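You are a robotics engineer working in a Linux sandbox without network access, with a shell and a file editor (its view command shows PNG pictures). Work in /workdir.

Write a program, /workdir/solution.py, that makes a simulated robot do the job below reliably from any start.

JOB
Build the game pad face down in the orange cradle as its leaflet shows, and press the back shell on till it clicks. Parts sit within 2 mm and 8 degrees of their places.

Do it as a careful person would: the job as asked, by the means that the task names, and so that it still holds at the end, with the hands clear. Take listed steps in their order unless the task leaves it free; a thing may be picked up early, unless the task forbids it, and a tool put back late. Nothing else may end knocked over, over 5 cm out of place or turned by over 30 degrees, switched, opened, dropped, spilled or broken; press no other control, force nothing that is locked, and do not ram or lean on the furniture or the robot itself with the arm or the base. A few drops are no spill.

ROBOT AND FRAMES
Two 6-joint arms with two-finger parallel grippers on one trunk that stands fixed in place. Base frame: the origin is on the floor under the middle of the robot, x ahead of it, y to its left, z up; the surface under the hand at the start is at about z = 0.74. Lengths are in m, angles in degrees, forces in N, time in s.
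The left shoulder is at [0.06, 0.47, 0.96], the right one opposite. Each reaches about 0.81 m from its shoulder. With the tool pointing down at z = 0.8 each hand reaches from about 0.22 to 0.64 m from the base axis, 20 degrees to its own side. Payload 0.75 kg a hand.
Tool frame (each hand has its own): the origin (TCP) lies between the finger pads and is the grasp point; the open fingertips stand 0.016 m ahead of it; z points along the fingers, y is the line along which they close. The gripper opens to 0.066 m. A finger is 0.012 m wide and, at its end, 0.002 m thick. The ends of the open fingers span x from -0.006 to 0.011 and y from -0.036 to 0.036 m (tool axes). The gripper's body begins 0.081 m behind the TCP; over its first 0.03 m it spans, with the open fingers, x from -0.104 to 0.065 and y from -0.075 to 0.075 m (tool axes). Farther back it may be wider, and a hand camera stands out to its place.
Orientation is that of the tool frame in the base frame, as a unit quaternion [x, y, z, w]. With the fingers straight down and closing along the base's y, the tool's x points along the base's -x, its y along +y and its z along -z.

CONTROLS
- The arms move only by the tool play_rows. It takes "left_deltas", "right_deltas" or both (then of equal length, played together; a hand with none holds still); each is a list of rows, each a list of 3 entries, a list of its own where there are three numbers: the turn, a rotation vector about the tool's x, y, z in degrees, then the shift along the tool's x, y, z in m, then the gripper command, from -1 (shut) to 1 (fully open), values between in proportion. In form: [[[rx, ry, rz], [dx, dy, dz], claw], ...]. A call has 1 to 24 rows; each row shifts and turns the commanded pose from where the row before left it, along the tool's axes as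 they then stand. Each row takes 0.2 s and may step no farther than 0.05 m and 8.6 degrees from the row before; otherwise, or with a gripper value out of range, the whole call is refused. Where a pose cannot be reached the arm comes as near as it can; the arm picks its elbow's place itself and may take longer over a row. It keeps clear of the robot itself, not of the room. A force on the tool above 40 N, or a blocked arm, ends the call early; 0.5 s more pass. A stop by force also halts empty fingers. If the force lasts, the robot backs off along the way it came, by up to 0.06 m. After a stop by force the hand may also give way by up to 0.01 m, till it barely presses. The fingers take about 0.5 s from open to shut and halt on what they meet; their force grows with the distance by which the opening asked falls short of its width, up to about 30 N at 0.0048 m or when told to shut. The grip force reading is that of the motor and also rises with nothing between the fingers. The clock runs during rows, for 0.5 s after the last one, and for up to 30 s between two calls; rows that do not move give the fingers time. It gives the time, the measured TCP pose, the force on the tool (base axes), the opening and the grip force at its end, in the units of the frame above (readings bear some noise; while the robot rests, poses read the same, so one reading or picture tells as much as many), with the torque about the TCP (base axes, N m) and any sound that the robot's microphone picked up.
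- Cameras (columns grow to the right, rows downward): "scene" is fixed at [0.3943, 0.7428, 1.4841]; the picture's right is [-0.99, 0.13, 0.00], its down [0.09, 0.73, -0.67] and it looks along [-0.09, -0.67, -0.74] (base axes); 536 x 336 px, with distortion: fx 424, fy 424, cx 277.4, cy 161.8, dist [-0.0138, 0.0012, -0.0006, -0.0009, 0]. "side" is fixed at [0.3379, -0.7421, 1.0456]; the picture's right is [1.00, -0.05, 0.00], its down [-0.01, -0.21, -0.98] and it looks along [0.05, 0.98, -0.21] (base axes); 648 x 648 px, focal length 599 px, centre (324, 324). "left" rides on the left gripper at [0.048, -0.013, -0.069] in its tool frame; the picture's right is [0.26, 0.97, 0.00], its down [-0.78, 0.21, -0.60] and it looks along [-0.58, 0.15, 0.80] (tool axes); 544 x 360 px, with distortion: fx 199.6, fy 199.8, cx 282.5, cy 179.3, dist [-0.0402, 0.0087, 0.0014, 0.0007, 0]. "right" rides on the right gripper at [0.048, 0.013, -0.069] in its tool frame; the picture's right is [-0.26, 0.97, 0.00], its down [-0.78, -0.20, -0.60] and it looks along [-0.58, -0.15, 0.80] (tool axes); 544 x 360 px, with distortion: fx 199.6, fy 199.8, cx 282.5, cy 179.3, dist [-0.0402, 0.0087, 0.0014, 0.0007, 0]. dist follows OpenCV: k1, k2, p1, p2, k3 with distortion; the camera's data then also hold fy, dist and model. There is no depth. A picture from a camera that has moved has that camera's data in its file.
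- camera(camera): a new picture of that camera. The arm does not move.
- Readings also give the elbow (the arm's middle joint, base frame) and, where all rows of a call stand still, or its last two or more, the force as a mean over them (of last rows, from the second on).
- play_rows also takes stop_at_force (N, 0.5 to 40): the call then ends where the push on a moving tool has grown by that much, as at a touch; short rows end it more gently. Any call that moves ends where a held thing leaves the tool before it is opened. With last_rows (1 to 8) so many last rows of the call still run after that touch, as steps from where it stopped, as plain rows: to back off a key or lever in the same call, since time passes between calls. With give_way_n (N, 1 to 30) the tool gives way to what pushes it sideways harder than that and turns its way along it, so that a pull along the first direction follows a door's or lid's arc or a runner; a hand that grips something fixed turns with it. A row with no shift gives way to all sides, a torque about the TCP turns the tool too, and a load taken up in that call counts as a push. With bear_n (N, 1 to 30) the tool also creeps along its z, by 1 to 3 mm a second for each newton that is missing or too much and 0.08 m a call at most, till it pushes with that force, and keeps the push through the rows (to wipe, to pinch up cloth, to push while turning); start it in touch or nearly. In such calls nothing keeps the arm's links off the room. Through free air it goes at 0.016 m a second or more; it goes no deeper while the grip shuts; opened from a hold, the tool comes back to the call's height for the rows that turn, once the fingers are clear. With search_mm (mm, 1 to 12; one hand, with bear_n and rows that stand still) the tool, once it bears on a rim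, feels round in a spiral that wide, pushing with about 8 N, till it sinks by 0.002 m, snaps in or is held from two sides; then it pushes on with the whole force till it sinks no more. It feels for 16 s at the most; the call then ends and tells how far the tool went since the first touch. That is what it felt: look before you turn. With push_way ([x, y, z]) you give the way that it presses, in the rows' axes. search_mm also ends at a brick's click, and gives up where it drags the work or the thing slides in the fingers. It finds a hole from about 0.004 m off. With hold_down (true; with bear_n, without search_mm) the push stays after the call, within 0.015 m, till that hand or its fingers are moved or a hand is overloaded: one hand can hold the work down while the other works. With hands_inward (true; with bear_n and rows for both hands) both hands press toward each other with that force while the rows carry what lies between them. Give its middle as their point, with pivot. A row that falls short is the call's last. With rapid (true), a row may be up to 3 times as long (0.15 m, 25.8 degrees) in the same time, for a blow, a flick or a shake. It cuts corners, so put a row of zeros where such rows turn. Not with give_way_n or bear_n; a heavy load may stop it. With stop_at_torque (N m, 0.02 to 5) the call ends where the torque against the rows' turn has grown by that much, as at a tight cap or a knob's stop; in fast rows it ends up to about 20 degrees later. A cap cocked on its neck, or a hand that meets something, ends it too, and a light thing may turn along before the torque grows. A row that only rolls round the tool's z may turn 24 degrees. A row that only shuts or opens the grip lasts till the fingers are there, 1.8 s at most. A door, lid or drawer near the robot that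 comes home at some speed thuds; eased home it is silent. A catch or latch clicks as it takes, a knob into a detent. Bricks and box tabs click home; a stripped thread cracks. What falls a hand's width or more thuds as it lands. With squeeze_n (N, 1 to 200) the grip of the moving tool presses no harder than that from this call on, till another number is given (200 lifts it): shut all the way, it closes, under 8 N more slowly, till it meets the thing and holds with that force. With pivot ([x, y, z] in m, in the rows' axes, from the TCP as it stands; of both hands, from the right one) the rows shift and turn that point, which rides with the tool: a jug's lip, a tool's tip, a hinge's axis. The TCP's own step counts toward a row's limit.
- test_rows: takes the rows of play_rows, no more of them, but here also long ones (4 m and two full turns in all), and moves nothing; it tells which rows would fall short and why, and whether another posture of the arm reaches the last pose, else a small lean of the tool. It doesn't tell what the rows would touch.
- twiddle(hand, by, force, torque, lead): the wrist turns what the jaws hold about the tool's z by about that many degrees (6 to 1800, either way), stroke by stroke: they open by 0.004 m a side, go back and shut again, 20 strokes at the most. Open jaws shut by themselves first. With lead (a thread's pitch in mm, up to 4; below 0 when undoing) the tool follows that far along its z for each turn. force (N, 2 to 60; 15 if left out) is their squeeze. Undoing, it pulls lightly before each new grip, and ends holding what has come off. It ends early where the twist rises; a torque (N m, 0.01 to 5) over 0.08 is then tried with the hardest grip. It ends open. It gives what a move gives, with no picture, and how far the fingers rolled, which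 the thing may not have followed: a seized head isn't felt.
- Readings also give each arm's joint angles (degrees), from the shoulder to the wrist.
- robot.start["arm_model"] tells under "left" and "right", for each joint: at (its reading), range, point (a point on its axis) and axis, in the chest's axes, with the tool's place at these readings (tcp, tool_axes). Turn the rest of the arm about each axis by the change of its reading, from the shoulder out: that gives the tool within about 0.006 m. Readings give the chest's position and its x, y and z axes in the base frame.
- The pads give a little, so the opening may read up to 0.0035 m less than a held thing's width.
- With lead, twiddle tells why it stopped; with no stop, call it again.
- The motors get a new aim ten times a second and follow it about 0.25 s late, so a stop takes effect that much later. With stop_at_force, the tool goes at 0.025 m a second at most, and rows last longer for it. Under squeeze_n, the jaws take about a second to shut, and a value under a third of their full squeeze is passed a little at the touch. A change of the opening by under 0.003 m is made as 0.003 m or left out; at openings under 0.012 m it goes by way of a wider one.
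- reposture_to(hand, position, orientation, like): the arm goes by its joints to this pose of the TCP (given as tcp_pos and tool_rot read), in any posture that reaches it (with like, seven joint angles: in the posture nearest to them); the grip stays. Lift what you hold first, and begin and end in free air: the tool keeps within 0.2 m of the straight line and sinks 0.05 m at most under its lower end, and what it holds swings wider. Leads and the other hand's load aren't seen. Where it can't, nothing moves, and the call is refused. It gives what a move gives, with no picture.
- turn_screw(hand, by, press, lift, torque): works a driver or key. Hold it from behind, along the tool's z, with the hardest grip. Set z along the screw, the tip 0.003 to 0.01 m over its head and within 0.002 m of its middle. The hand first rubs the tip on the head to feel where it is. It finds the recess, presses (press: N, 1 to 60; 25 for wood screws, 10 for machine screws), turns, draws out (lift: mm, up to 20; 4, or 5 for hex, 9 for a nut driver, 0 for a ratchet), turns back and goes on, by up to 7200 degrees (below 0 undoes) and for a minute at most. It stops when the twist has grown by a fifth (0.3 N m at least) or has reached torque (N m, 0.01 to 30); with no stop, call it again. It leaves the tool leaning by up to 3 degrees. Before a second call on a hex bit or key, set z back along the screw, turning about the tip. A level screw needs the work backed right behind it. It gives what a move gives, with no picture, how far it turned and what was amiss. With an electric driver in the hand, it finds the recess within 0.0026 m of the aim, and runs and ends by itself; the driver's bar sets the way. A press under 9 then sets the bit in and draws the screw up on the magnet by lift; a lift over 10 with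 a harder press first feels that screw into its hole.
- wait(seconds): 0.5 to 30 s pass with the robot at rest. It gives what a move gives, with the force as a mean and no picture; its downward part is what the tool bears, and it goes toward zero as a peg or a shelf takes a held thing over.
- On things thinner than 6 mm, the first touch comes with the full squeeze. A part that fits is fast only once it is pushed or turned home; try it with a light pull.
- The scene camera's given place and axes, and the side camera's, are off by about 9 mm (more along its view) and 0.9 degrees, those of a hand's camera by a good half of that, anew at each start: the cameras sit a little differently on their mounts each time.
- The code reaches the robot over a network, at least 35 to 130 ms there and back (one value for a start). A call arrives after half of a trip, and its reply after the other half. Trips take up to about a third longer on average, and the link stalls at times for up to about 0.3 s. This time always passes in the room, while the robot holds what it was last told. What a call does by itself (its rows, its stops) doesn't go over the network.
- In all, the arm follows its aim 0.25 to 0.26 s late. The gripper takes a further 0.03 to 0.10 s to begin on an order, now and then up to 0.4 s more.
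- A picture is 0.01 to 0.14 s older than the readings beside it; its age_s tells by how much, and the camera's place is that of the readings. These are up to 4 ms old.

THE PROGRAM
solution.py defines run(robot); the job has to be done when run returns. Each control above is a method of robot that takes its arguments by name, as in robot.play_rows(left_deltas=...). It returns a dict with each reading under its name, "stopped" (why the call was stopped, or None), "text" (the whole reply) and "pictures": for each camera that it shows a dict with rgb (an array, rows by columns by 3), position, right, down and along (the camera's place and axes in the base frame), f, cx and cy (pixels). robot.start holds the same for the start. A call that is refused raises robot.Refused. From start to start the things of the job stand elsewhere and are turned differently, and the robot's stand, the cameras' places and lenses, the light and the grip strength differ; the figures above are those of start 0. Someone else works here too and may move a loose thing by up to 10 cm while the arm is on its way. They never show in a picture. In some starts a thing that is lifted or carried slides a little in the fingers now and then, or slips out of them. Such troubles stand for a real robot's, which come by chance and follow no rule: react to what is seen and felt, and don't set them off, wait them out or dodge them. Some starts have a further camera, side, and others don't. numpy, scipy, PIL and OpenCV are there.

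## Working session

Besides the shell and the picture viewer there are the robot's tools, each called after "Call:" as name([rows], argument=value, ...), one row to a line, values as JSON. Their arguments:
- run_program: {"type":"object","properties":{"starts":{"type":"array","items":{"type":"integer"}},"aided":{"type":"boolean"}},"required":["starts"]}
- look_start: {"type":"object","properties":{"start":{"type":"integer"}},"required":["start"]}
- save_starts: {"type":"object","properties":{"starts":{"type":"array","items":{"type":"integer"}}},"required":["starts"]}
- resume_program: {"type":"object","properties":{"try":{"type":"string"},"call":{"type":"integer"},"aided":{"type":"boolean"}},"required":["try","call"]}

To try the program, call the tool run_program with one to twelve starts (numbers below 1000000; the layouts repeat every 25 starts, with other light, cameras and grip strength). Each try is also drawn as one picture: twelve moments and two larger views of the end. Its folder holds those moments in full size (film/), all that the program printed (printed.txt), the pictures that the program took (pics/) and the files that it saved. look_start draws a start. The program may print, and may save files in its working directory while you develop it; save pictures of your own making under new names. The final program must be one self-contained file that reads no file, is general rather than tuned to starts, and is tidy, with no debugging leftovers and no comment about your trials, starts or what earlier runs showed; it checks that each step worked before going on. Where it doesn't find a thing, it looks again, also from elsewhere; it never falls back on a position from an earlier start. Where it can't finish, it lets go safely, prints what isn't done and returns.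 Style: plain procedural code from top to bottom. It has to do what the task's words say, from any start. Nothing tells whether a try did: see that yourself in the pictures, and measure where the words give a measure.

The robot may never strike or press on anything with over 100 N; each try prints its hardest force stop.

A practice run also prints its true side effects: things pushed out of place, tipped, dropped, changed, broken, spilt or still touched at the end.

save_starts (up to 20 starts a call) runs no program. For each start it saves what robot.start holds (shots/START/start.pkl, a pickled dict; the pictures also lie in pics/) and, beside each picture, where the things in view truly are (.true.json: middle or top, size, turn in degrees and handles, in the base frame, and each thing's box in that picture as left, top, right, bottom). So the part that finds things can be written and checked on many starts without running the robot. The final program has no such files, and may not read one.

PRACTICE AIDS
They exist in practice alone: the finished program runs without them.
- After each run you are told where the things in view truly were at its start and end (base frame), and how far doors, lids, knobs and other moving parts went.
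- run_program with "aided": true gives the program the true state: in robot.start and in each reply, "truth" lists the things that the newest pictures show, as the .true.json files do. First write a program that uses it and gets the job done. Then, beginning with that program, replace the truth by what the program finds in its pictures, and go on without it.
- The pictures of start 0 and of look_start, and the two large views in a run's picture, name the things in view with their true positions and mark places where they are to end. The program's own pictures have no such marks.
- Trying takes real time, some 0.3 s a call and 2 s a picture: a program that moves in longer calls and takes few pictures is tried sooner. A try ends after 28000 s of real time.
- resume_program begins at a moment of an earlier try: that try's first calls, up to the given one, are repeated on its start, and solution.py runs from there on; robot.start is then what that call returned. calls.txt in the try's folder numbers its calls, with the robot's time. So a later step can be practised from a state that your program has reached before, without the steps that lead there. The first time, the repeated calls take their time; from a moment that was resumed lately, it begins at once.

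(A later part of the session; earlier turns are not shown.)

```bash
cd /workdir && cat src/d_vision.py src/e_belief.py
```

```text
# ---------------------------------------------------------------- drawing the model as a camera would see it

FINE = 2
FINGERS = -2
MAT = -1


def make_view(picture):
    """The picture without lens distortion, at FINE times its size."""
    rows, columns = picture["rgb"].shape[:2]
    lens = np.array([[picture["f"], 0, picture["cx"]], [0, picture.get("fy", picture["f"]), picture["cy"]], [0, 0, 1]])
    focal, centre = picture["f"] * FINE, np.array([picture["cx"], picture["cy"]]) * FINE
    ideal = np.array([[focal, 0, centre[0]], [0, focal, centre[1]], [0, 0, 1]])
    maps = cv2.initUndistortRectifyMap(lens, np.array(picture.get("dist", np.zeros(5)), float), None, ideal,
                                       (columns * FINE, rows * FINE), cv2.CV_32FC1)
    image = cv2.remap(picture["rgb"].astype(np.float32), *maps, cv2.INTER_CUBIC, borderMode=cv2.BORDER_REPLICATE)
    return SimpleNamespace(image=image, focal=focal, centre=centre, size=np.array(image.shape[1::-1]))


def project(view, points):
    return points[..., :2] / np.maximum(points[..., 2:], 0.002) * view.focal + view.centre


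def rays(view, pixels):
    return np.concatenate([(pixels - view.centre) / view.focal, np.ones(np.shape(pixels)[:-1] + (1,))], axis=-1)


def counted(first, counts):
    """Which run each entry belongs to, and its value, for runs first, first + 1, ... of these lengths."""
    run = np.repeat(np.arange(len(counts)), counts)
    return run, np.arange(len(run)) + np.repeat(first - np.cumsum(counts) + counts, counts)


def render(view, bodies, corner, size, zoom=1.0):
    """Rasterise (owner, mesh, pose in the camera) bodies: the face and 1 / depth at each pixel of a window."""
    width, height = int(size[0] * zoom), int(size[1] * zoom)
    lens = SimpleNamespace(focal=view.focal * zoom, centre=(view.centre - corner + 0.5) * zoom - 0.5)
    nearest = np.zeros(width * height, np.int64)
    owners, paints, normals = [[MAT]], [[0]], [np.zeros((1, 3))]
    for owner, mesh, pose in bodies:
        normal = mesh.normal @ pose[:3, :3].T
        offset = np.sum(normal * apply(pose, mesh.middle), axis=1)
        facing = offset[mesh.face] < -1e-6
        a, b, face = apply(pose, mesh.start[facing]), apply(pose, mesh.end[facing]), mesh.face[facing]
        cut = (a[:, 2] < 0.002) != (b[:, 2] < 0.002)
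        knee = a[cut] + (b[cut] - a[cut]) * (0.002 - a[cut, 2:]) / (b[cut, 2:] - a[cut, 2:])
        a, b = project(lens, np.vstack([a[~cut], a[cut], knee])), project(lens, np.vstack([b[~cut], knee, b[cut]]))
        face = np.r_[face[~cut], face[cut], face[cut]]
        ends = np.clip(np.ceil(np.sort(np.c_[a[:, 1], b[:, 1]])), 0, height).astype(int)
        edge, row = counted(ends[:, 0], ends[:, 1] - ends[:, 0])
        x = a[edge, 0] + (row - a[edge, 1]) * (b - a)[edge, 0] / (b - a)[edge, 1]
        order = np.lexsort((x, row, face[edge]))
        x = np.clip(np.ceil(x[order]), 0, width).astype(int).reshape(-1, 2)
        row, face = row[order[::2]], face[edge[order[::2]]]
        plane = normal[face] / offset[face, None] * 1e7
        near = np.sum(plane * rays(lens, np.c_[x[:, 0], row]), axis=1).astype(np.int64) << 16
        slope = (plane[:, 0] / lens.focal).astype(np.int64) << 16
        span, step = counted(0, x[:, 1] - x[:, 0])
        np.maximum.at(nearest, (row * width + x[:, 0])[span] + step,
                      (near + face + sum(map(len, owners)))[span] + slope[span] * step)
        owners.append([owner] * len(normal))
        paints.append(mesh.paint)
        normals.append(normal)
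    nearest = nearest.reshape(height, width)
    return SimpleNamespace(face=(nearest & 0xFFFF).astype(np.int32), near=(nearest >> 16).astype(np.float32) / 1e7,
                           owner=np.concatenate(owners), paint=np.concatenate(paints), normal=np.vstack(normals))


def shade(drawing, up):
    """Expected colour of each face under light from above."""
    level = np.where(drawing.owner == MAT, 1.0, drawing.normal @ up)
    return (np.array(list(PAINT.values()))[drawing.paint] * (0.6 + 0.4 * level[:, None])).astype(np.float32)


def sums_by(index, values, count):
    return np.stack([np.bincount(index, values[:, c], count) for c in range(values.shape[1])], axis=1)


def adapt_colours(drawing, colour, image, inner):
    """Face colours as the picture shows them at the inner pixels; thin faces follow others of their paint."""
    face = drawing.face[inner]
    seen, area = sums_by(face, image[inner], len(colour)), np.bincount(face, minlength=len(colour))[:, None]
    expected = colour * area
    gain = (seen.sum() + 1) / (expected.sum() + 1)
    paint_gain = ((sums_by(drawing.paint, seen, len(PAINT)) + 500 * gain)
                  / (sums_by(drawing.paint, expected, len(PAINT)) + 500))
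    return ((seen + 6 * colour * paint_gain[drawing.paint]) / (area + 6)).astype(np.float32)


def grow(mask, pixels):
    return cv2.dilate(mask.astype(np.uint8), np.ones((2 * pixels + 1,) * 2, np.uint8)) > 0


def slopes(image):
    return cv2.Sobel(image, cv2.CV_32F, 1, 0, scale=1 / 8), cv2.Sobel(image, cv2.CV_32F, 0, 1, scale=1 / 8)


def window_for(view, bodies, owner, margin):
    """Corner and size of the part of the picture round a body, or None if it is out of view."""
    points = np.vstack([apply(pose, mesh.start) for who, mesh, pose in bodies if who == owner])
    pixels = project(view, points)
    low = np.maximum(pixels.min(axis=0) - margin, 0).astype(int) // 4 * 4
    high = np.minimum(pixels.max(axis=0) + margin, view.size).astype(int) // 4 * 4
    return (low, high - low) if points[:, 2].max() > 0.02 and np.all(high - low >= 16) else None


def cut_out(view, corner, size):
    return view.image[corner[1]:corner[1] + size[1], corner[0]:corner[0] + size[0]]


# ---------------------------------------------------------------- matching the drawing to the picture

CLOSE_SEARCH = ((10, True), (5, True))
WIDE_SEARCH = ((16, False), (8, True), (5, True))
PLAIN_EDGE = np.exp(-np.arange(-5, 6) ** 2 / 6).astype(np.float32)


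def edge_field(image):
    """Colour gradients, saturated so that faint and strong edges count nearly alike."""
    field = np.dstack(slopes(cv2.GaussianBlur(image, (0, 0), 0.9)))
    return field / np.sqrt(np.sum(field ** 2, axis=2, keepdims=True) + 36)


def best_shift(view, bodies, owner, up, reach):
    """Slide the first body, level, over the picture by up to reach pixels: the best score and its pose there."""
    window, pose = window_for(view, bodies, owner, 8), bodies[0][2]
    if window is None:
        return 0.0, pose
    corner, size = window
    step = 4 if size.prod() > 60000 else 2
    reach = int(np.ceil(reach / step))
    drawing = render(view, bodies, corner, size, 2 / step)
    who = drawing.owner[drawing.face[::2, ::2]]
    drawn = edge_field(cv2.resize(shade(drawing, up)[drawing.face], None, fx=0.5, fy=0.5, interpolation=cv2.INTER_AREA))
    drawn *= (grow(who == owner, 1) & ~(grow(who == FINGERS, 2) & (owner != FINGERS)))[..., None]
    around = size + 2 * reach * step
    seen = cv2.getRectSubPix(view.image, tuple(map(int, around)), tuple(map(float, corner + (size - 1) / 2)))
    seen = edge_field(cv2.resize(seen, tuple(map(int, around // step)), interpolation=cv2.INTER_AREA))
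    score = sum(cv2.matchTemplate(seen[..., c:c + 3].copy(), drawn[..., c:c + 3].copy(), cv2.TM_CCORR) for c in (0, 3))
    pixels = (np.array(np.unravel_index(score.argmax(), score.shape))[::-1] - reach) * step
    edge = (who == owner) & (np.sum(drawn ** 2, axis=2) > 0.3)
    if not edge.any():
        return 0.0, pose
    middle = rays(view, corner + step * np.argwhere(edge).mean(axis=0)[::-1]) / drawing.near[::2, ::2][edge].mean()
    ray = rays(view, project(view, middle) + pixels)
    return float(score.max() / (np.sum(drawn ** 2) + 5)), shift(*ray * (up @ middle) / (up @ ray) - middle) @ pose


def profiles(image, pixels, normals, half):
    """Colour slopes across edges, averaged a little along them."""
    across = np.arange(-half - 1, half + 2)[None, :, None] * normals[:, None]
    total = 0
    for side in (-2, 0, 2):
        places = (pixels[:, None] + across + side * normals[:, None, ::-1] * (1, -1)).astype(np.float32)
        total = total + cv2.remap(image, places, None, cv2.INTER_LINEAR, borderMode=cv2.BORDER_REPLICATE)
    return (total[:, 2:] - total[:, :-2]) / 6


def match_edges(view, bodies, owner, up, reach, adapt):
    """Points on the body's drawn edges, and how well the picture fits at each offset across them."""
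    window = window_for(view, bodies, owner, 14)
    if window is None:
        return None
    corner, size = window
    drawing = render(view, bodies, corner, size)
    colour = shade(drawing, up)
    sharp = colour[drawing.face]
    jump = np.zeros(drawing.face.shape, bool)
    jump[:, 1:] |= cv2.transform(cv2.absdiff(sharp[:, 1:], sharp[:, :-1]), np.ones((1, 3))) > 18
    jump[1:] |= cv2.transform(cv2.absdiff(sharp[1:], sharp[:-1]), np.ones((1, 3))) > 18
    who = drawing.owner[drawing.face]
    vague = drawing.paint[drawing.face] == list(PAINT).index("vague")
    usable = jump & grow(who == owner, 1) & ~grow(vague | (who == FINGERS) & (owner != FINGERS), 6)
    row, column = np.nonzero(usable[8:-8, 8:-8])
    keep = np.unique(row // 3 * size[0] + column // 3, return_index=True)[1]
    keep = keep[np.linspace(0, len(keep) - 1, min(len(keep), 1200)).astype(int)]
    row, column = row[keep] + 8, column[keep] + 8
    beside = np.array([(0, 0), (0, -1), (-1, 0)])
    side = beside[drawing.near[row[:, None] + beside[:, 0], column[:, None] + beside[:, 1]].argmax(axis=1)]
    row, column = row + side[:, 0], column + side[:, 1]
    own = who[row, column] == owner
    row, column = row[own], column[own]
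    if len(row) < 12:
        return None
    inner = ~grow(jump, 2)
    adapted = adapt_colours(drawing, colour, cut_out(view, corner, size), inner)
    faces = drawing.face[inner & (who == owner)]
    tint = np.median(off_colour(adapted[faces], colour[faces])) if len(faces) else 0.0
    colour = adapted if adapt else colour
    if size.prod() < 50000:
        drawn = cv2.resize(colour[render(view, bodies, corner, size, 2).face], None, fx=0.5, fy=0.5,
                           interpolation=cv2.INTER_AREA)
    else:
        drawn = colour[drawing.face]
    dx, dy = slopes(cv2.GaussianBlur(sharp, (0, 0), 1.5))
    patch = np.mgrid[-2:3, -2:3].reshape(2, 1, -1)
    dx, dy = (d[row[:, None] + patch[0], column[:, None] + patch[1]] for d in (dx, dy))
    angle = 0.5 * np.arctan2(2 * np.sum(dx * dy, axis=(1, 2)), np.sum(dx * dx - dy * dy, axis=(1, 2)))
    normals, pixels = np.c_[np.cos(angle), np.sin(angle)], np.c_[column, row].astype(float)
    taper = np.hanning(13)[1:-1].astype(np.float32)
    model = profiles(cv2.GaussianBlur(drawn, (0, 0), 1.4), pixels, normals, 5)
    seen = profiles(view.image, pixels + corner, normals, 5 + reach)
    seen = np.lib.stride_tricks.sliding_window_view(seen, len(taper), axis=1)
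    shared = np.einsum("nsck,nkc->ns", seen, model * taper[:, None])
    seen_power = np.einsum("nsck,nsck,k->ns", seen, seen, taper)
    model_power = np.einsum("nkc,nkc,k->n", model, model, taper)[:, None]
    fit = shared / np.sqrt((seen_power + 0.08 * model_power + 15) * (model_power + 15))
    if adapt:
        step = np.einsum("nsck,k->nsc", seen, PLAIN_EDGE * taper) / np.sqrt(PLAIN_EDGE ** 2 @ taper)
        single = np.sum(np.einsum("nkc,k->nc", model, PLAIN_EDGE * taper) ** 2, axis=1)[:, None] + 15
        single = single > 0.85 * model_power * (PLAIN_EDGE ** 2 @ taper)
        fit = np.maximum(fit, 0.75 * single * np.linalg.norm(step, axis=2) / np.sqrt(seen_power + 20))
    points = rays(view, pixels + corner) / drawing.near[row, column, None]
    return SimpleNamespace(points=points, pixels=pixels + corner, normals=normals, fit=fit, tint=float(tint))


def off_colour(seen, painted):
    """How far colours are from their paint, allowing for shade and for glare."""
    seen, painted = ((colours + 8) / np.sum(colours + 8, axis=-1, keepdims=True) - 1 / 3 for colours in (seen, painted))
    strength = np.sum(seen * painted, axis=-1, keepdims=True) / (np.sum(painted ** 2, axis=-1, keepdims=True) + 1e-9)
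    return np.linalg.norm(seen - np.clip(strength, 0.4, 1.4) * painted, axis=-1)


def edge_offsets(edges, expected, spread):
    """For each edge point the best fitting offset near the expected one, and how well it fits."""
    reach = edges.fit.shape[1] // 2
    before, fit, after = edges.fit[:, :-2], edges.fit[:, 1:-1], edges.fit[:, 2:]
    offsets = np.arange(1 - reach, reach) + 0.5 * (after - before) / np.maximum(2 * fit - before - after, 1e-6)
    merit = np.where((fit >= before) & (fit > after), fit, 0) / (1 + ((offsets - expected[:, None]) / spread) ** 2 / 4)
    best = np.arange(len(fit)), merit.argmax(axis=1)
    return np.where(merit[best] > 0, offsets[best], 0), np.where(merit[best] > 0, fit[best], 0)


def edge_motion(view, edges, pose, local):
    """How far edge points have moved across their edges at this pose, and how that changes with the pose."""
    points = apply(pose, local)
    moved = np.sum((project(view, points) - edges.pixels) * edges.normals, axis=1)
    along = np.c_[edges.normals, -np.sum(edges.normals * points[:, :2], axis=1) / points[:, 2]]
    along = (along * view.focal / points[:, 2:]) @ pose[:3, :3]
    return moved, np.c_[np.cross(local, along), along]


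def fit_pose(view, bodies, owner, up, pose, prior, doubt, passes):
    """Refine a body's pose in the camera from the picture's edges, given a prior pose and its covariance."""
    stiffness, drawn_at = np.linalg.inv(doubt), next(p for who, _, p in bodies if who == owner)
    for reach, adapt in passes:
        moved = [(who, mesh, pose @ inverse(drawn_at) @ p if who == owner else p) for who, mesh, p in bodies]
        edges = match_edges(view, moved, owner, up, reach, adapt)
        if edges is None:
            return None
        local = apply(inverse(pose), edges.points)
        noise = 0.6 ** 2 * (1 + len(local) / 100)
        for spread in np.geomspace(reach / 2, 0.7, 8):
            expected, jacobian = edge_motion(view, edges, pose, local)
            offsets, fit = edge_offsets(edges, expected, spread)
            error = offsets - expected
            weight = np.clip(fit * 2 - 0.8, 0, 1) ** 2 / (1 + (error / spread / 1.5) ** 2) ** 2
            information = jacobian.T @ (jacobian * weight[:, None]) / noise
            pull = jacobian.T @ (weight * error) / noise
            step = np.linalg.solve(information + stiffness, pull - stiffness @ to_twist(inverse(prior) @ pose))
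            pose = pose @ from_twist(step)
    good = (fit > 0.55) & (np.abs(error) < 1.5)
    telling = (jacobian[:, 2:5] / (np.abs(local[:, :2]).max(), 1, 1) * edges.points[:, 2:] / view.focal) ** 2
    return SimpleNamespace(pose=pose, information=information, pull=pull - information @ step, share=good.mean(),
                           count=int(good.sum()), tint=edges.tint, quality=float(weight.mean()),
                           support=(good @ telling + 1) / (telling.sum(axis=0) + 1))


# ---------------------------------------------------------------- where things are: one Kalman filter for all

# An arm's errors: joint offsets and the give of shoulder and elbow (degrees), the place of its base, a fixed twist
# of the tool, and a twist that drifts as the posture changes.
DRIFT = twist_scale(0.25, 0.7)
ARM_DOUBT = np.r_[0.8, 1.0, 1.2, 2.0, 2.0, 2.0, 0.5, 1.0, 3 * MM, 3 * MM, 4 * MM, twist_scale(0.3, 1.0), DRIFT]
TOOL_OFFSET = np.array([0, 0, 0, -1.1, 0, -2.5]) * MM


def tool_pose(arm, q, errors=None):
    """Where the tool truly is when the motors read q."""
    errors = arm.errors if errors is None else errors
    upper, fore = np.sin(np.radians([q[1] + UPPER_ARM_BEND, q[1] + q[2]]))
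    give = np.r_[0, errors[6] * (0.8 * upper + 0.5 * fore), errors[7] * 0.5 * fore, 0, 0, 0]
    return (shift(*errors[8:11]) @ forward(arm.hand, q + errors[:6] + give)
            @ from_twist(TOOL_OFFSET + errors[11:17] + errors[17:]))


def motor_angles(arm, pose):
    """What the motors read when the tool truly is at this pose."""
    q = joints_for(arm.hand, pose)
    for _ in range(4):
        q = joints_for(arm.hand, forward(arm.hand, q) @ inverse(tool_pose(arm, q)) @ pose)
    return q


def arm_moved(job, arm, q):
    keep, slot = np.exp(-(0.6 + norm((q - arm.q) * (1.5, 1.5, 1, 0.7, 0.7, 0.4))) / 60), arm.slot[17:]
    arm.q = q
    arm.errors[17:] *= keep
    job.doubt[slot] *= keep
    job.doubt[:, slot] *= keep
    job.doubt[slot, slot] += (1 - keep ** 2) * DRIFT ** 2


def where(thing):
    """Pose in the base frame of a hand or a part."""
    if thing.kind == "arm":
        return tool_pose(thing, thing.q)
    return thing.pose if thing.parent is None else where(thing.parent) @ thing.pose


def sensitivity(job, thing):
    """How the pose of a hand or a part twists with each state of the filter."""
    matrix = np.zeros((6, len(job.doubt)))
    if thing.kind == "arm":
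        matrix[:, thing.slot] = slopes_of(lambda errors: tool_pose(thing, thing.q, errors), thing.errors)
        return matrix
    matrix[:, thing.slot] = np.eye(6)
    return matrix if thing.parent is None else matrix + adjoint(inverse(thing.pose)) @ sensitivity(job, thing.parent)


def relative(job, frame, part):
    """Pose of a part as seen from a hand, another part or (None) the base, and its sensitivity."""
    if frame is None:
        return where(part), sensitivity(job, part)
    pose = inverse(where(frame)) @ where(part)
    return pose, sensitivity(job, part) - adjoint(inverse(pose)) @ sensitivity(job, frame)


def loosen(job, part, doubt):
    job.doubt[np.ix_(part.slot, part.slot)] += doubt


def attach(job, part, parent):
    """From now on the part rides with this hand or part, or (None) stays on the table."""
    change = np.eye(len(job.doubt))
    part.pose, change[part.slot] = relative(job, parent, part)
    part.parent, job.doubt = parent, change @ job.doubt @ change.T


def suppose(job, part, pose, doubt, parent=None):
    """Drop what was known about a part and start from this pose."""
    part.pose, part.parent = pose, parent
    job.doubt[part.slot] = 0
    job.doubt[:, part.slot] = 0
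    loosen(job, part, doubt)


def correct(job, matrix, information, pull, noise):
    """Take in a measurement of matrix @ state, given by its information and its weighted surprise."""
    shared = job.doubt @ matrix.T
    gain = shared @ np.linalg.inv(information @ (matrix @ shared + noise) + np.eye(len(matrix)))
    job.doubt -= gain @ information @ shared.T
    job.doubt = (job.doubt + job.doubt.T) / 2
    step = gain @ pull
    for arm in job.arms:
        arm.errors = arm.errors + step[arm.slot]
    for part in job.parts:
        if part.pose is not None:
            part.pose = part.pose @ from_twist(step[part.slot])
```

```bash
cd /workdir && cat src/f_seeing.py
```

```text
# ---------------------------------------------------------------- finding and following the parts in the pictures

MAP_CORNER, MAP_SIZE = np.array([0.04, -0.6]), np.array([800, 1200])
STUMP_HEIGHT = 0.008
FREE_MARGIN = 7
TARGET = 0


def camera_pose(picture):
    left, _, right = np.linalg.svd(np.c_[picture["right"], picture["down"], picture["along"]])
    return make_pose(left @ right, picture["position"])


def calibrate_camera(arm, picture):
    """Learn from the open fingers how the camera sits on the hand, and from the mat how it sees colours."""
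    view, mount = make_view(picture), inverse(forward(arm.hand, arm.q)) @ camera_pose(picture)
    mesh, doubt, fits = finger_mesh(arm.opening), adjoint(mount) @ variance(0.4, (4, 4, 8)) @ adjoint(mount).T, []
    for depth in np.arange(-15, 22, 3) * MM:
        pose = shift(0, 0, depth) @ inverse(mount)
        for reach in (60, 16):
            pose = best_shift(view, [(FINGERS, mesh, pose)], FINGERS, -UP, reach)[1]
        fits.append(fit_pose(view, [(FINGERS, mesh, pose)], FINGERS, -mount[2, :3], pose, inverse(mount), doubt,
                             WIDE_SEARCH))
    fit = max(filter(None, fits), key=lambda fit: fit.quality)
    red, green, blue = view.image.transpose(2, 0, 1)
    mat = view.image[(green > 1.15 * red) & (green > 1.02 * blue) & (green > 60)]
    if fit.quality > arm.eye_quality and len(mat) > 10000:
        arm.eye, arm.eye_quality = fit.pose, fit.quality
        arm.gains = np.float32(PAINT["mat"] / np.median(mat, axis=0))
    note("eye", arm.hand, fit.share, fit.quality, arm.gains)  #dev


def tone(colours):
    """Colours on a scale on which light and shade count for little."""
    logs = np.log(np.maximum(np.float32(colours), 0) + 12)
    return logs - 0.75 * logs.mean(axis=-1, keepdims=True)


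def unlike(view, paint):
    return np.linalg.norm(view.tones - tone(PAINT[paint]), axis=2)


def look(job, arm):
    """A new picture from a hand's camera."""
    picture = job.robot.camera(camera=arm.hand)["pictures"][arm.hand]
    if arm.eye_quality < 0.5 and arm.opening > 0.06 and not load_of(job, arm):
        calibrate_camera(arm, picture)
    view = make_view(picture)
    view.image *= arm.gains
    view.arm, view.fingers = arm, (FINGERS, finger_mesh(arm.opening), arm.eye)
    view.tones = tone(cv2.GaussianBlur(view.image, (0, 0), 1.2)[::FINE, ::FINE])
    view.hidden = grow(render(view, [view.fingers], np.zeros(2), view.size, 1 / FINE).face > 0, 3)
    view.mat = (unlike(view, "mat") < 0.14) & ~view.hidden
    return view


def load_of(job, arm):
    return next((part for part in job.parts if part.parent is arm), None)


def world_in(view):
    """Pose of the base frame in the camera."""
    return view.arm.eye @ inverse(where(view.arm))


def on_map(view, mask, height):
    """Which cells of the map, taken at this height over the table, lie in a mask of the picture."""
    pose = world_in(view) @ shift(*MAP_CORNER, TABLE_Z + height)
    lens = np.array([[view.focal, 0, view.centre[0]], [0, view.focal, view.centre[1]], [0, 0, FINE]])
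    to_picture = lens @ np.c_[pose[:3, 1] * MM, pose[:3, 0] * MM, pose[:3, 3]]
    steep = rays(view, FINE * np.indices(mask.shape)[::-1].transpose(1, 2, 0)) @ pose[:3, 2] < -0.45
    return cv2.warpPerspective(np.uint8(mask & steep), to_picture, tuple(MAP_SIZE[::-1]),
                               flags=cv2.WARP_INVERSE_MAP | cv2.INTER_NEAREST) > 0


def covered_by(view, parts):
    """The pixels that show these parts, as far as their places are known."""
    bodies = [(TARGET, part.mesh, world_in(view) @ where(part)) for part in parts if part.pose is not None]
    return grow(render(view, bodies, np.zeros(2), view.size, 1 / FINE).face > 0, 1)


def note_mat(job, view):
    """Mark on the map where a picture shows bare mat, and where it does so with a safe margin."""
    bare = on_map(view, view.mat, 0)
    job.bare |= bare
    job.free |= ~grow(cv2.medianBlur(np.uint8(~bare), 3), FREE_MARGIN)


def note_stumps(job, view):
    """Mark on the map the rests and holders that a close picture shows."""
    strange = (view.tones[..., 1] - view.tones[..., 0] < 0.09) & ~view.hidden & ~grow(covered_by(view, job.parts), 1)
    job.stumps |= on_map(view, strange, STUMP_HEIGHT - MM)
    job.stumps &= ~on_map(view, view.mat, MM)
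    note_mat(job, view)


def shape_of(part):
    """A part's mesh as it is now: between the fingers a rubber pad is squashed."""
    if part.kind != "pad" or part.parent is None or part.parent.kind != "arm":
        return part.mesh
    across, scale = np.abs(part.pose[1, :3]).argmax(), np.ones(3)
    scale[across] = min(1, (part.parent.opening + 0.4 * MM) / part.size[across])
    return SimpleNamespace(**{key: array * scale if key in ("start", "end", "middle") else array
                              for key, array in vars(part.mesh).items()})


def scenery(job, view, part, pose):
    """The bodies to draw for a part at this pose in the camera: itself, the fingers and its neighbours."""
    def cone(thing, at):
        distance = norm(at[:3, 3])
        return at[:3, 3] / distance, np.arcsin(min(1, (norm(thing.size) / 2 + 0.012) / distance))

    bodies, camera = [(TARGET, shape_of(part), pose), view.fingers], world_in(view)
    axis, width = cone(part, pose)
    for other in job.parts:
        if other is not part and other.pose is not None:
            at = camera @ where(other)
            other_axis, other_width = cone(other, at)
            if axis @ other_axis > np.cos(width + other_width):
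                bodies.append((TARGET + 1, other.mesh, at))
    return bodies


def believable(fit, share):
    """Whether about this share of a fit's edges is in the picture, in the right colours. Of many, fewer will do."""
    return (fit is not None and fit.share > share - min(fit.count / 4000, 0.15) and fit.count >= 10
            and fit.support.min() > share - 0.4 and fit.tint < 0.06)


def refit(view, bodies, fit, prior, doubt):
    """Where the picture doesn't bear out a fit's turn or place, try again from either side of it."""
    start, length = fit.pose, np.ptp(bodies[0][1].start[:, 0])
    strides = np.diag([0, 0, 0.01 / length, 0.003 + 0.06 * length, 0.004, 0])[2:5]
    for axis, step in product(np.argsort(fit.support), (1, -1, 2, -2)):
        if fit.share > 0.25 and fit.count > 40 and fit.support[axis] < 0.5:
            guess = start @ from_twist(step * strides[axis])
            other = fit_pose(view, bodies, TARGET, world_in(view)[:3, 2], guess, prior, doubt, WIDE_SEARCH)
            fit = other if other and other.quality > fit.quality else fit
    return fit


def take_in(job, view, part, fit):
    """Correct the filter by a fit. Blur distorts a small thing, so its distance and its turn count for less."""
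    pose, matrix = relative(job, view.arm, part)
    surprise, middle = to_twist(inverse(view.arm.eye @ pose) @ fit.pose), shift(0, 0, part.size[2] / 2)
    sight = inverse(fit.pose @ middle)[:3, 3]
    pixels = part.size.max() * view.focal / norm(sight)
    blur = 1.2 / pixels + (13 / pixels) ** 2
    noise = variance(0.05 + 35 * blur, 0.7 * norm(sight))
    noise[3:, 3:] += np.outer(sight, sight) * blur ** 2
    correct(job, matrix, fit.information, fit.information @ surprise + fit.pull,
            adjoint(middle) @ noise @ adjoint(middle).T)


def track(job, view, part, share=0.62):
    """Fit a part near where it is expected, and correct the filter by it. False if it isn't seen there."""
    pose, matrix = relative(job, view.arm, part)
    pose, up = view.arm.eye @ pose, world_in(view)[:3, 2]
    if pose[2, 3] < 0.02:
        return False
    doubt = 4 * matrix @ job.doubt @ matrix.T + variance(0.5, 0.5)
    bodies = scenery(job, view, part, pose)
    reach = np.clip(np.sqrt(np.trace(doubt[3:, 3:])) * view.focal / pose[2, 3], 8, 80)
    fit = fit_pose(view, bodies, TARGET, up, pose, pose, doubt, CLOSE_SEARCH) if reach < 14 else None
    if not believable(fit, 0.85):
        guess = best_shift(view, bodies, TARGET, up, reach)[1]
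        wide = fit_pose(view, bodies, TARGET, up, guess, pose, doubt, WIDE_SEARCH)
        fit = max(filter(None, (fit, wide)), key=lambda fit: fit.quality, default=None)
        fit = fit and refit(view, bodies, fit, pose, doubt)
    note_fit("track", job, view, part, fit, pose)  #dev
    if not believable(fit, share):
        return False
    surprise = to_twist(inverse(pose) @ fit.pose)
    if surprise @ np.linalg.solve(doubt, surprise) > 12:
        return False
    take_in(job, view, part, fit)
    return True


def track_loosely(job, view, part, slot, doubt):
    """Track a part. If that fails, try again with so much more doubt about these states of the filter."""
    if track(job, view, part):
        return True
    if part.parent is view.arm: note("SLIPPED?", truth_of(part))  #dev
    job.doubt[np.ix_(slot, slot)] += doubt
    found = track(job, view, part, 0.75)
    job.doubt[np.ix_(slot, slot)] -= doubt * (not found)
    return found


def middle_of(part):
    return apply(where(part), part.size * UP / 2)


def spot_under(part):
    return shift(*middle_of(part)[:2], TABLE_Z) @ rot("z", yaw_of(where(part)))


def lose(job, part):
    """The part is not where it was thought to be. It may now lie any way round, and on other things."""
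    part.missed.append(spot_under(part))
    part.sure, part.done, part.upset = False, False, True
    suppose(job, part, None, 0)


def patches(job, view, part):
    """Patches of a part's colour and about its size, the likeliest first, as poses on the table under them."""
    distance, colour, heights = unlike(view, part.paint), tone(PAINT[part.paint]), height_map(job, part)
    others = [other for other in job.parts if other is not part]
    alike = [other for other in others if not part.upset or norm(tone(PAINT[other.paint]) - colour) < 0.3]
    mask = (distance < unlike(view, "mat")) & (distance < 0.2 + 0.4 * norm(colour - colour.mean()))
    _, labels, stats, _ = cv2.connectedComponentsWithStats(np.uint8(mask & ~view.hidden & ~covered_by(view, alike)))
    camera, familiar, found = inverse(world_in(view)), view.mat | covered_by(view, others), []
    for label in 1 + np.flatnonzero(stats[1:, cv2.CC_STAT_AREA] >= 10):
        blob = labels == label
        ways = rays(view, FINE * np.argwhere(blob)[:, ::-1]) @ camera[:3, :3].T
        if ways[:, 2].max() > -0.15:
            continue
        for level in TABLE_Z + np.array([0.026, 0.018, 0.01]):
            points = camera[:2, 3] + ways[:, :2] * (level - camera[2, 3]) / ways[:, 2:]
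            if part.upset and np.median(heights[cells(points)]) > level - 0.01:
                break
        (x, y), sides, angle = cv2.minAreaRect(np.float32(points))
        misfit = norm(np.log((np.sort(sides) + 0.004) / (np.sort(part.size[:2]) + 0.004)))
        if misfit < 0.7 and 0.17 < x < 0.76 and abs(y) < 0.52:
            rim = grow(blob, 5) & ~grow(blob, 2) & ~view.hidden
            surround = familiar[rim].sum() / (rim.sum() + 1)
            if surround > 0.3:
                pose = shift(x, y, TABLE_Z) @ rot("z", angle + 90 * (sides[1] > sides[0]))
                found.append((misfit + 3 * np.median(distance[blob]) - surround, pose))
    return [pose for _, pose in sorted(found, key=lambda entry: entry[0])]


def laid_down(part, turn):
    """The pose, over a spot, of a part that lies there turned like this."""
    return shift(*-apply(turn, part.size * UP / 2)[:2], -apply(turn, part.mesh.start)[:, 2].min()) @ turn


def resting_poses(part, rise):
    """The ways a part may lie on something this high at a spot, and the doubt about them in the spot's axes."""
    period, uneven = 360 // part.turns, rise > MM or part.kind in ("pad", "board")
    doubt = variance((8, 8, 15), (15, 15, 4)) if uneven else variance((0.05, 0.05, 15), (15, 15, 0.05))
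    if part.kind == "key":
        turns = [rot("z", turn) for turn in range(0, period, 15)]
        if part.upset:
            turns += [turn @ rot("x", 180) for turn in turns]
            turns += [rot("z", turn) @ rot(axis, 80) for turn in range(0, 360, 20) for axis in "xy"[:1 + period // 180]]
        return [shift(0, 0, rise) @ laid_down(part, turn) for turn in turns], doubt
    turns = [base + extra for base in range(0, period, 90 if part.kind == "pad" else 180) for extra in (-7, 0, 7)]
    leans = [("x", 0)] + [("x", 16), ("x", -16)] * int(uneven) + [("y", 16), ("y", -16)] * (part.kind == "pad")
    return [shift(0, 0, max(rise, 0.006 * uneven)) @ rot("z", turn) @ rot(*lean) for turn in turns for lean in leans], doubt


def recognise(job, view, part, spot, reach=0.008):
    """Try each way the part may lie near a spot on the table, and adopt the best if the picture bears it out."""
    camera, hand = world_in(view), sensitivity(job, view.arm)
    up, depth, others = camera[:3, 2], (camera @ spot)[2, 3], scenery(job, view, part, camera @ spot)[1:]
    if depth < 0.03:
        return False
    rise = np.percentile(height_map(job, part)[cells(apply(spot, part.mesh.start))], 70) - TABLE_Z if part.upset else 0
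    (restings, spot_doubt), guesses, fits = resting_poses(part, rise), [], []

    def attempt(pose, doubt, fit=None):
        bodies, sway = [(TARGET, part.mesh, pose)] + others, adjoint(inverse(pose) @ view.arm.eye) @ hand
        seen_doubt = doubt + sway @ job.doubt @ sway.T
        fit = (refit(view, bodies, fit, pose, seen_doubt) if fit
               else fit_pose(view, bodies, TARGET, up, pose, pose, seen_doubt, WIDE_SEARCH))
        note_fit("recognise", job, view, part, fit, pose)  #dev
        if fit and fit.tint < 0.06:
            fits.append((pose, doubt, fit, seen_doubt))
            fits.sort(key=lambda entry: -entry[2].quality)

    for resting in restings:
        bodies, turn = [(TARGET, part.mesh, camera @ spot @ resting)] + others, adjoint(inverse(resting))
        guesses.append((*best_shift(view, bodies, TARGET, up, (reach + 0.15 * part.size[0]) * view.focal / depth),
                        turn @ spot_doubt @ turn.T))
    for _, pose, doubt in sorted(guesses, key=lambda guess: -guess[0])[:8 if part.upset else 3]:
        attempt(pose, doubt)
    if fits and part.turns == 1:
        attempt(fits[0][2].pose @ rot("z", 180), fits[0][1])
    if not fits or fits[0][2].share < 0.4:
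        return False
    attempt(*fits[0][:3])
    pose, doubt, fit, seen_doubt = fits[0]
    if not believable(fit, 0.62 if part.kind == "board" else 0.7):
        return False
    surprise = to_twist(inverse(pose) @ fit.pose)
    expected = surprise @ np.linalg.solve(seen_doubt, surprise) < 20
    suppose(job, part, inverse(camera) @ pose, doubt if expected else variance(10, 10))
    take_in(job, view, part, fit)
    part.sure = norm(fit.pose[:3, 3]) < 0.19
    return True


def discover(job, view, part):
    """Look for a part anywhere in a picture, except where it was often sought in vain."""
    spots = [spot for spot in patches(job, view, part)
             if sum(norm((spot - place)[:2, 3]) < 0.02 for place in part.missed) < 3]
    found = any(recognise(job, view, part, spot) for spot in spots[:3])
    part.sure = False
    return found
```

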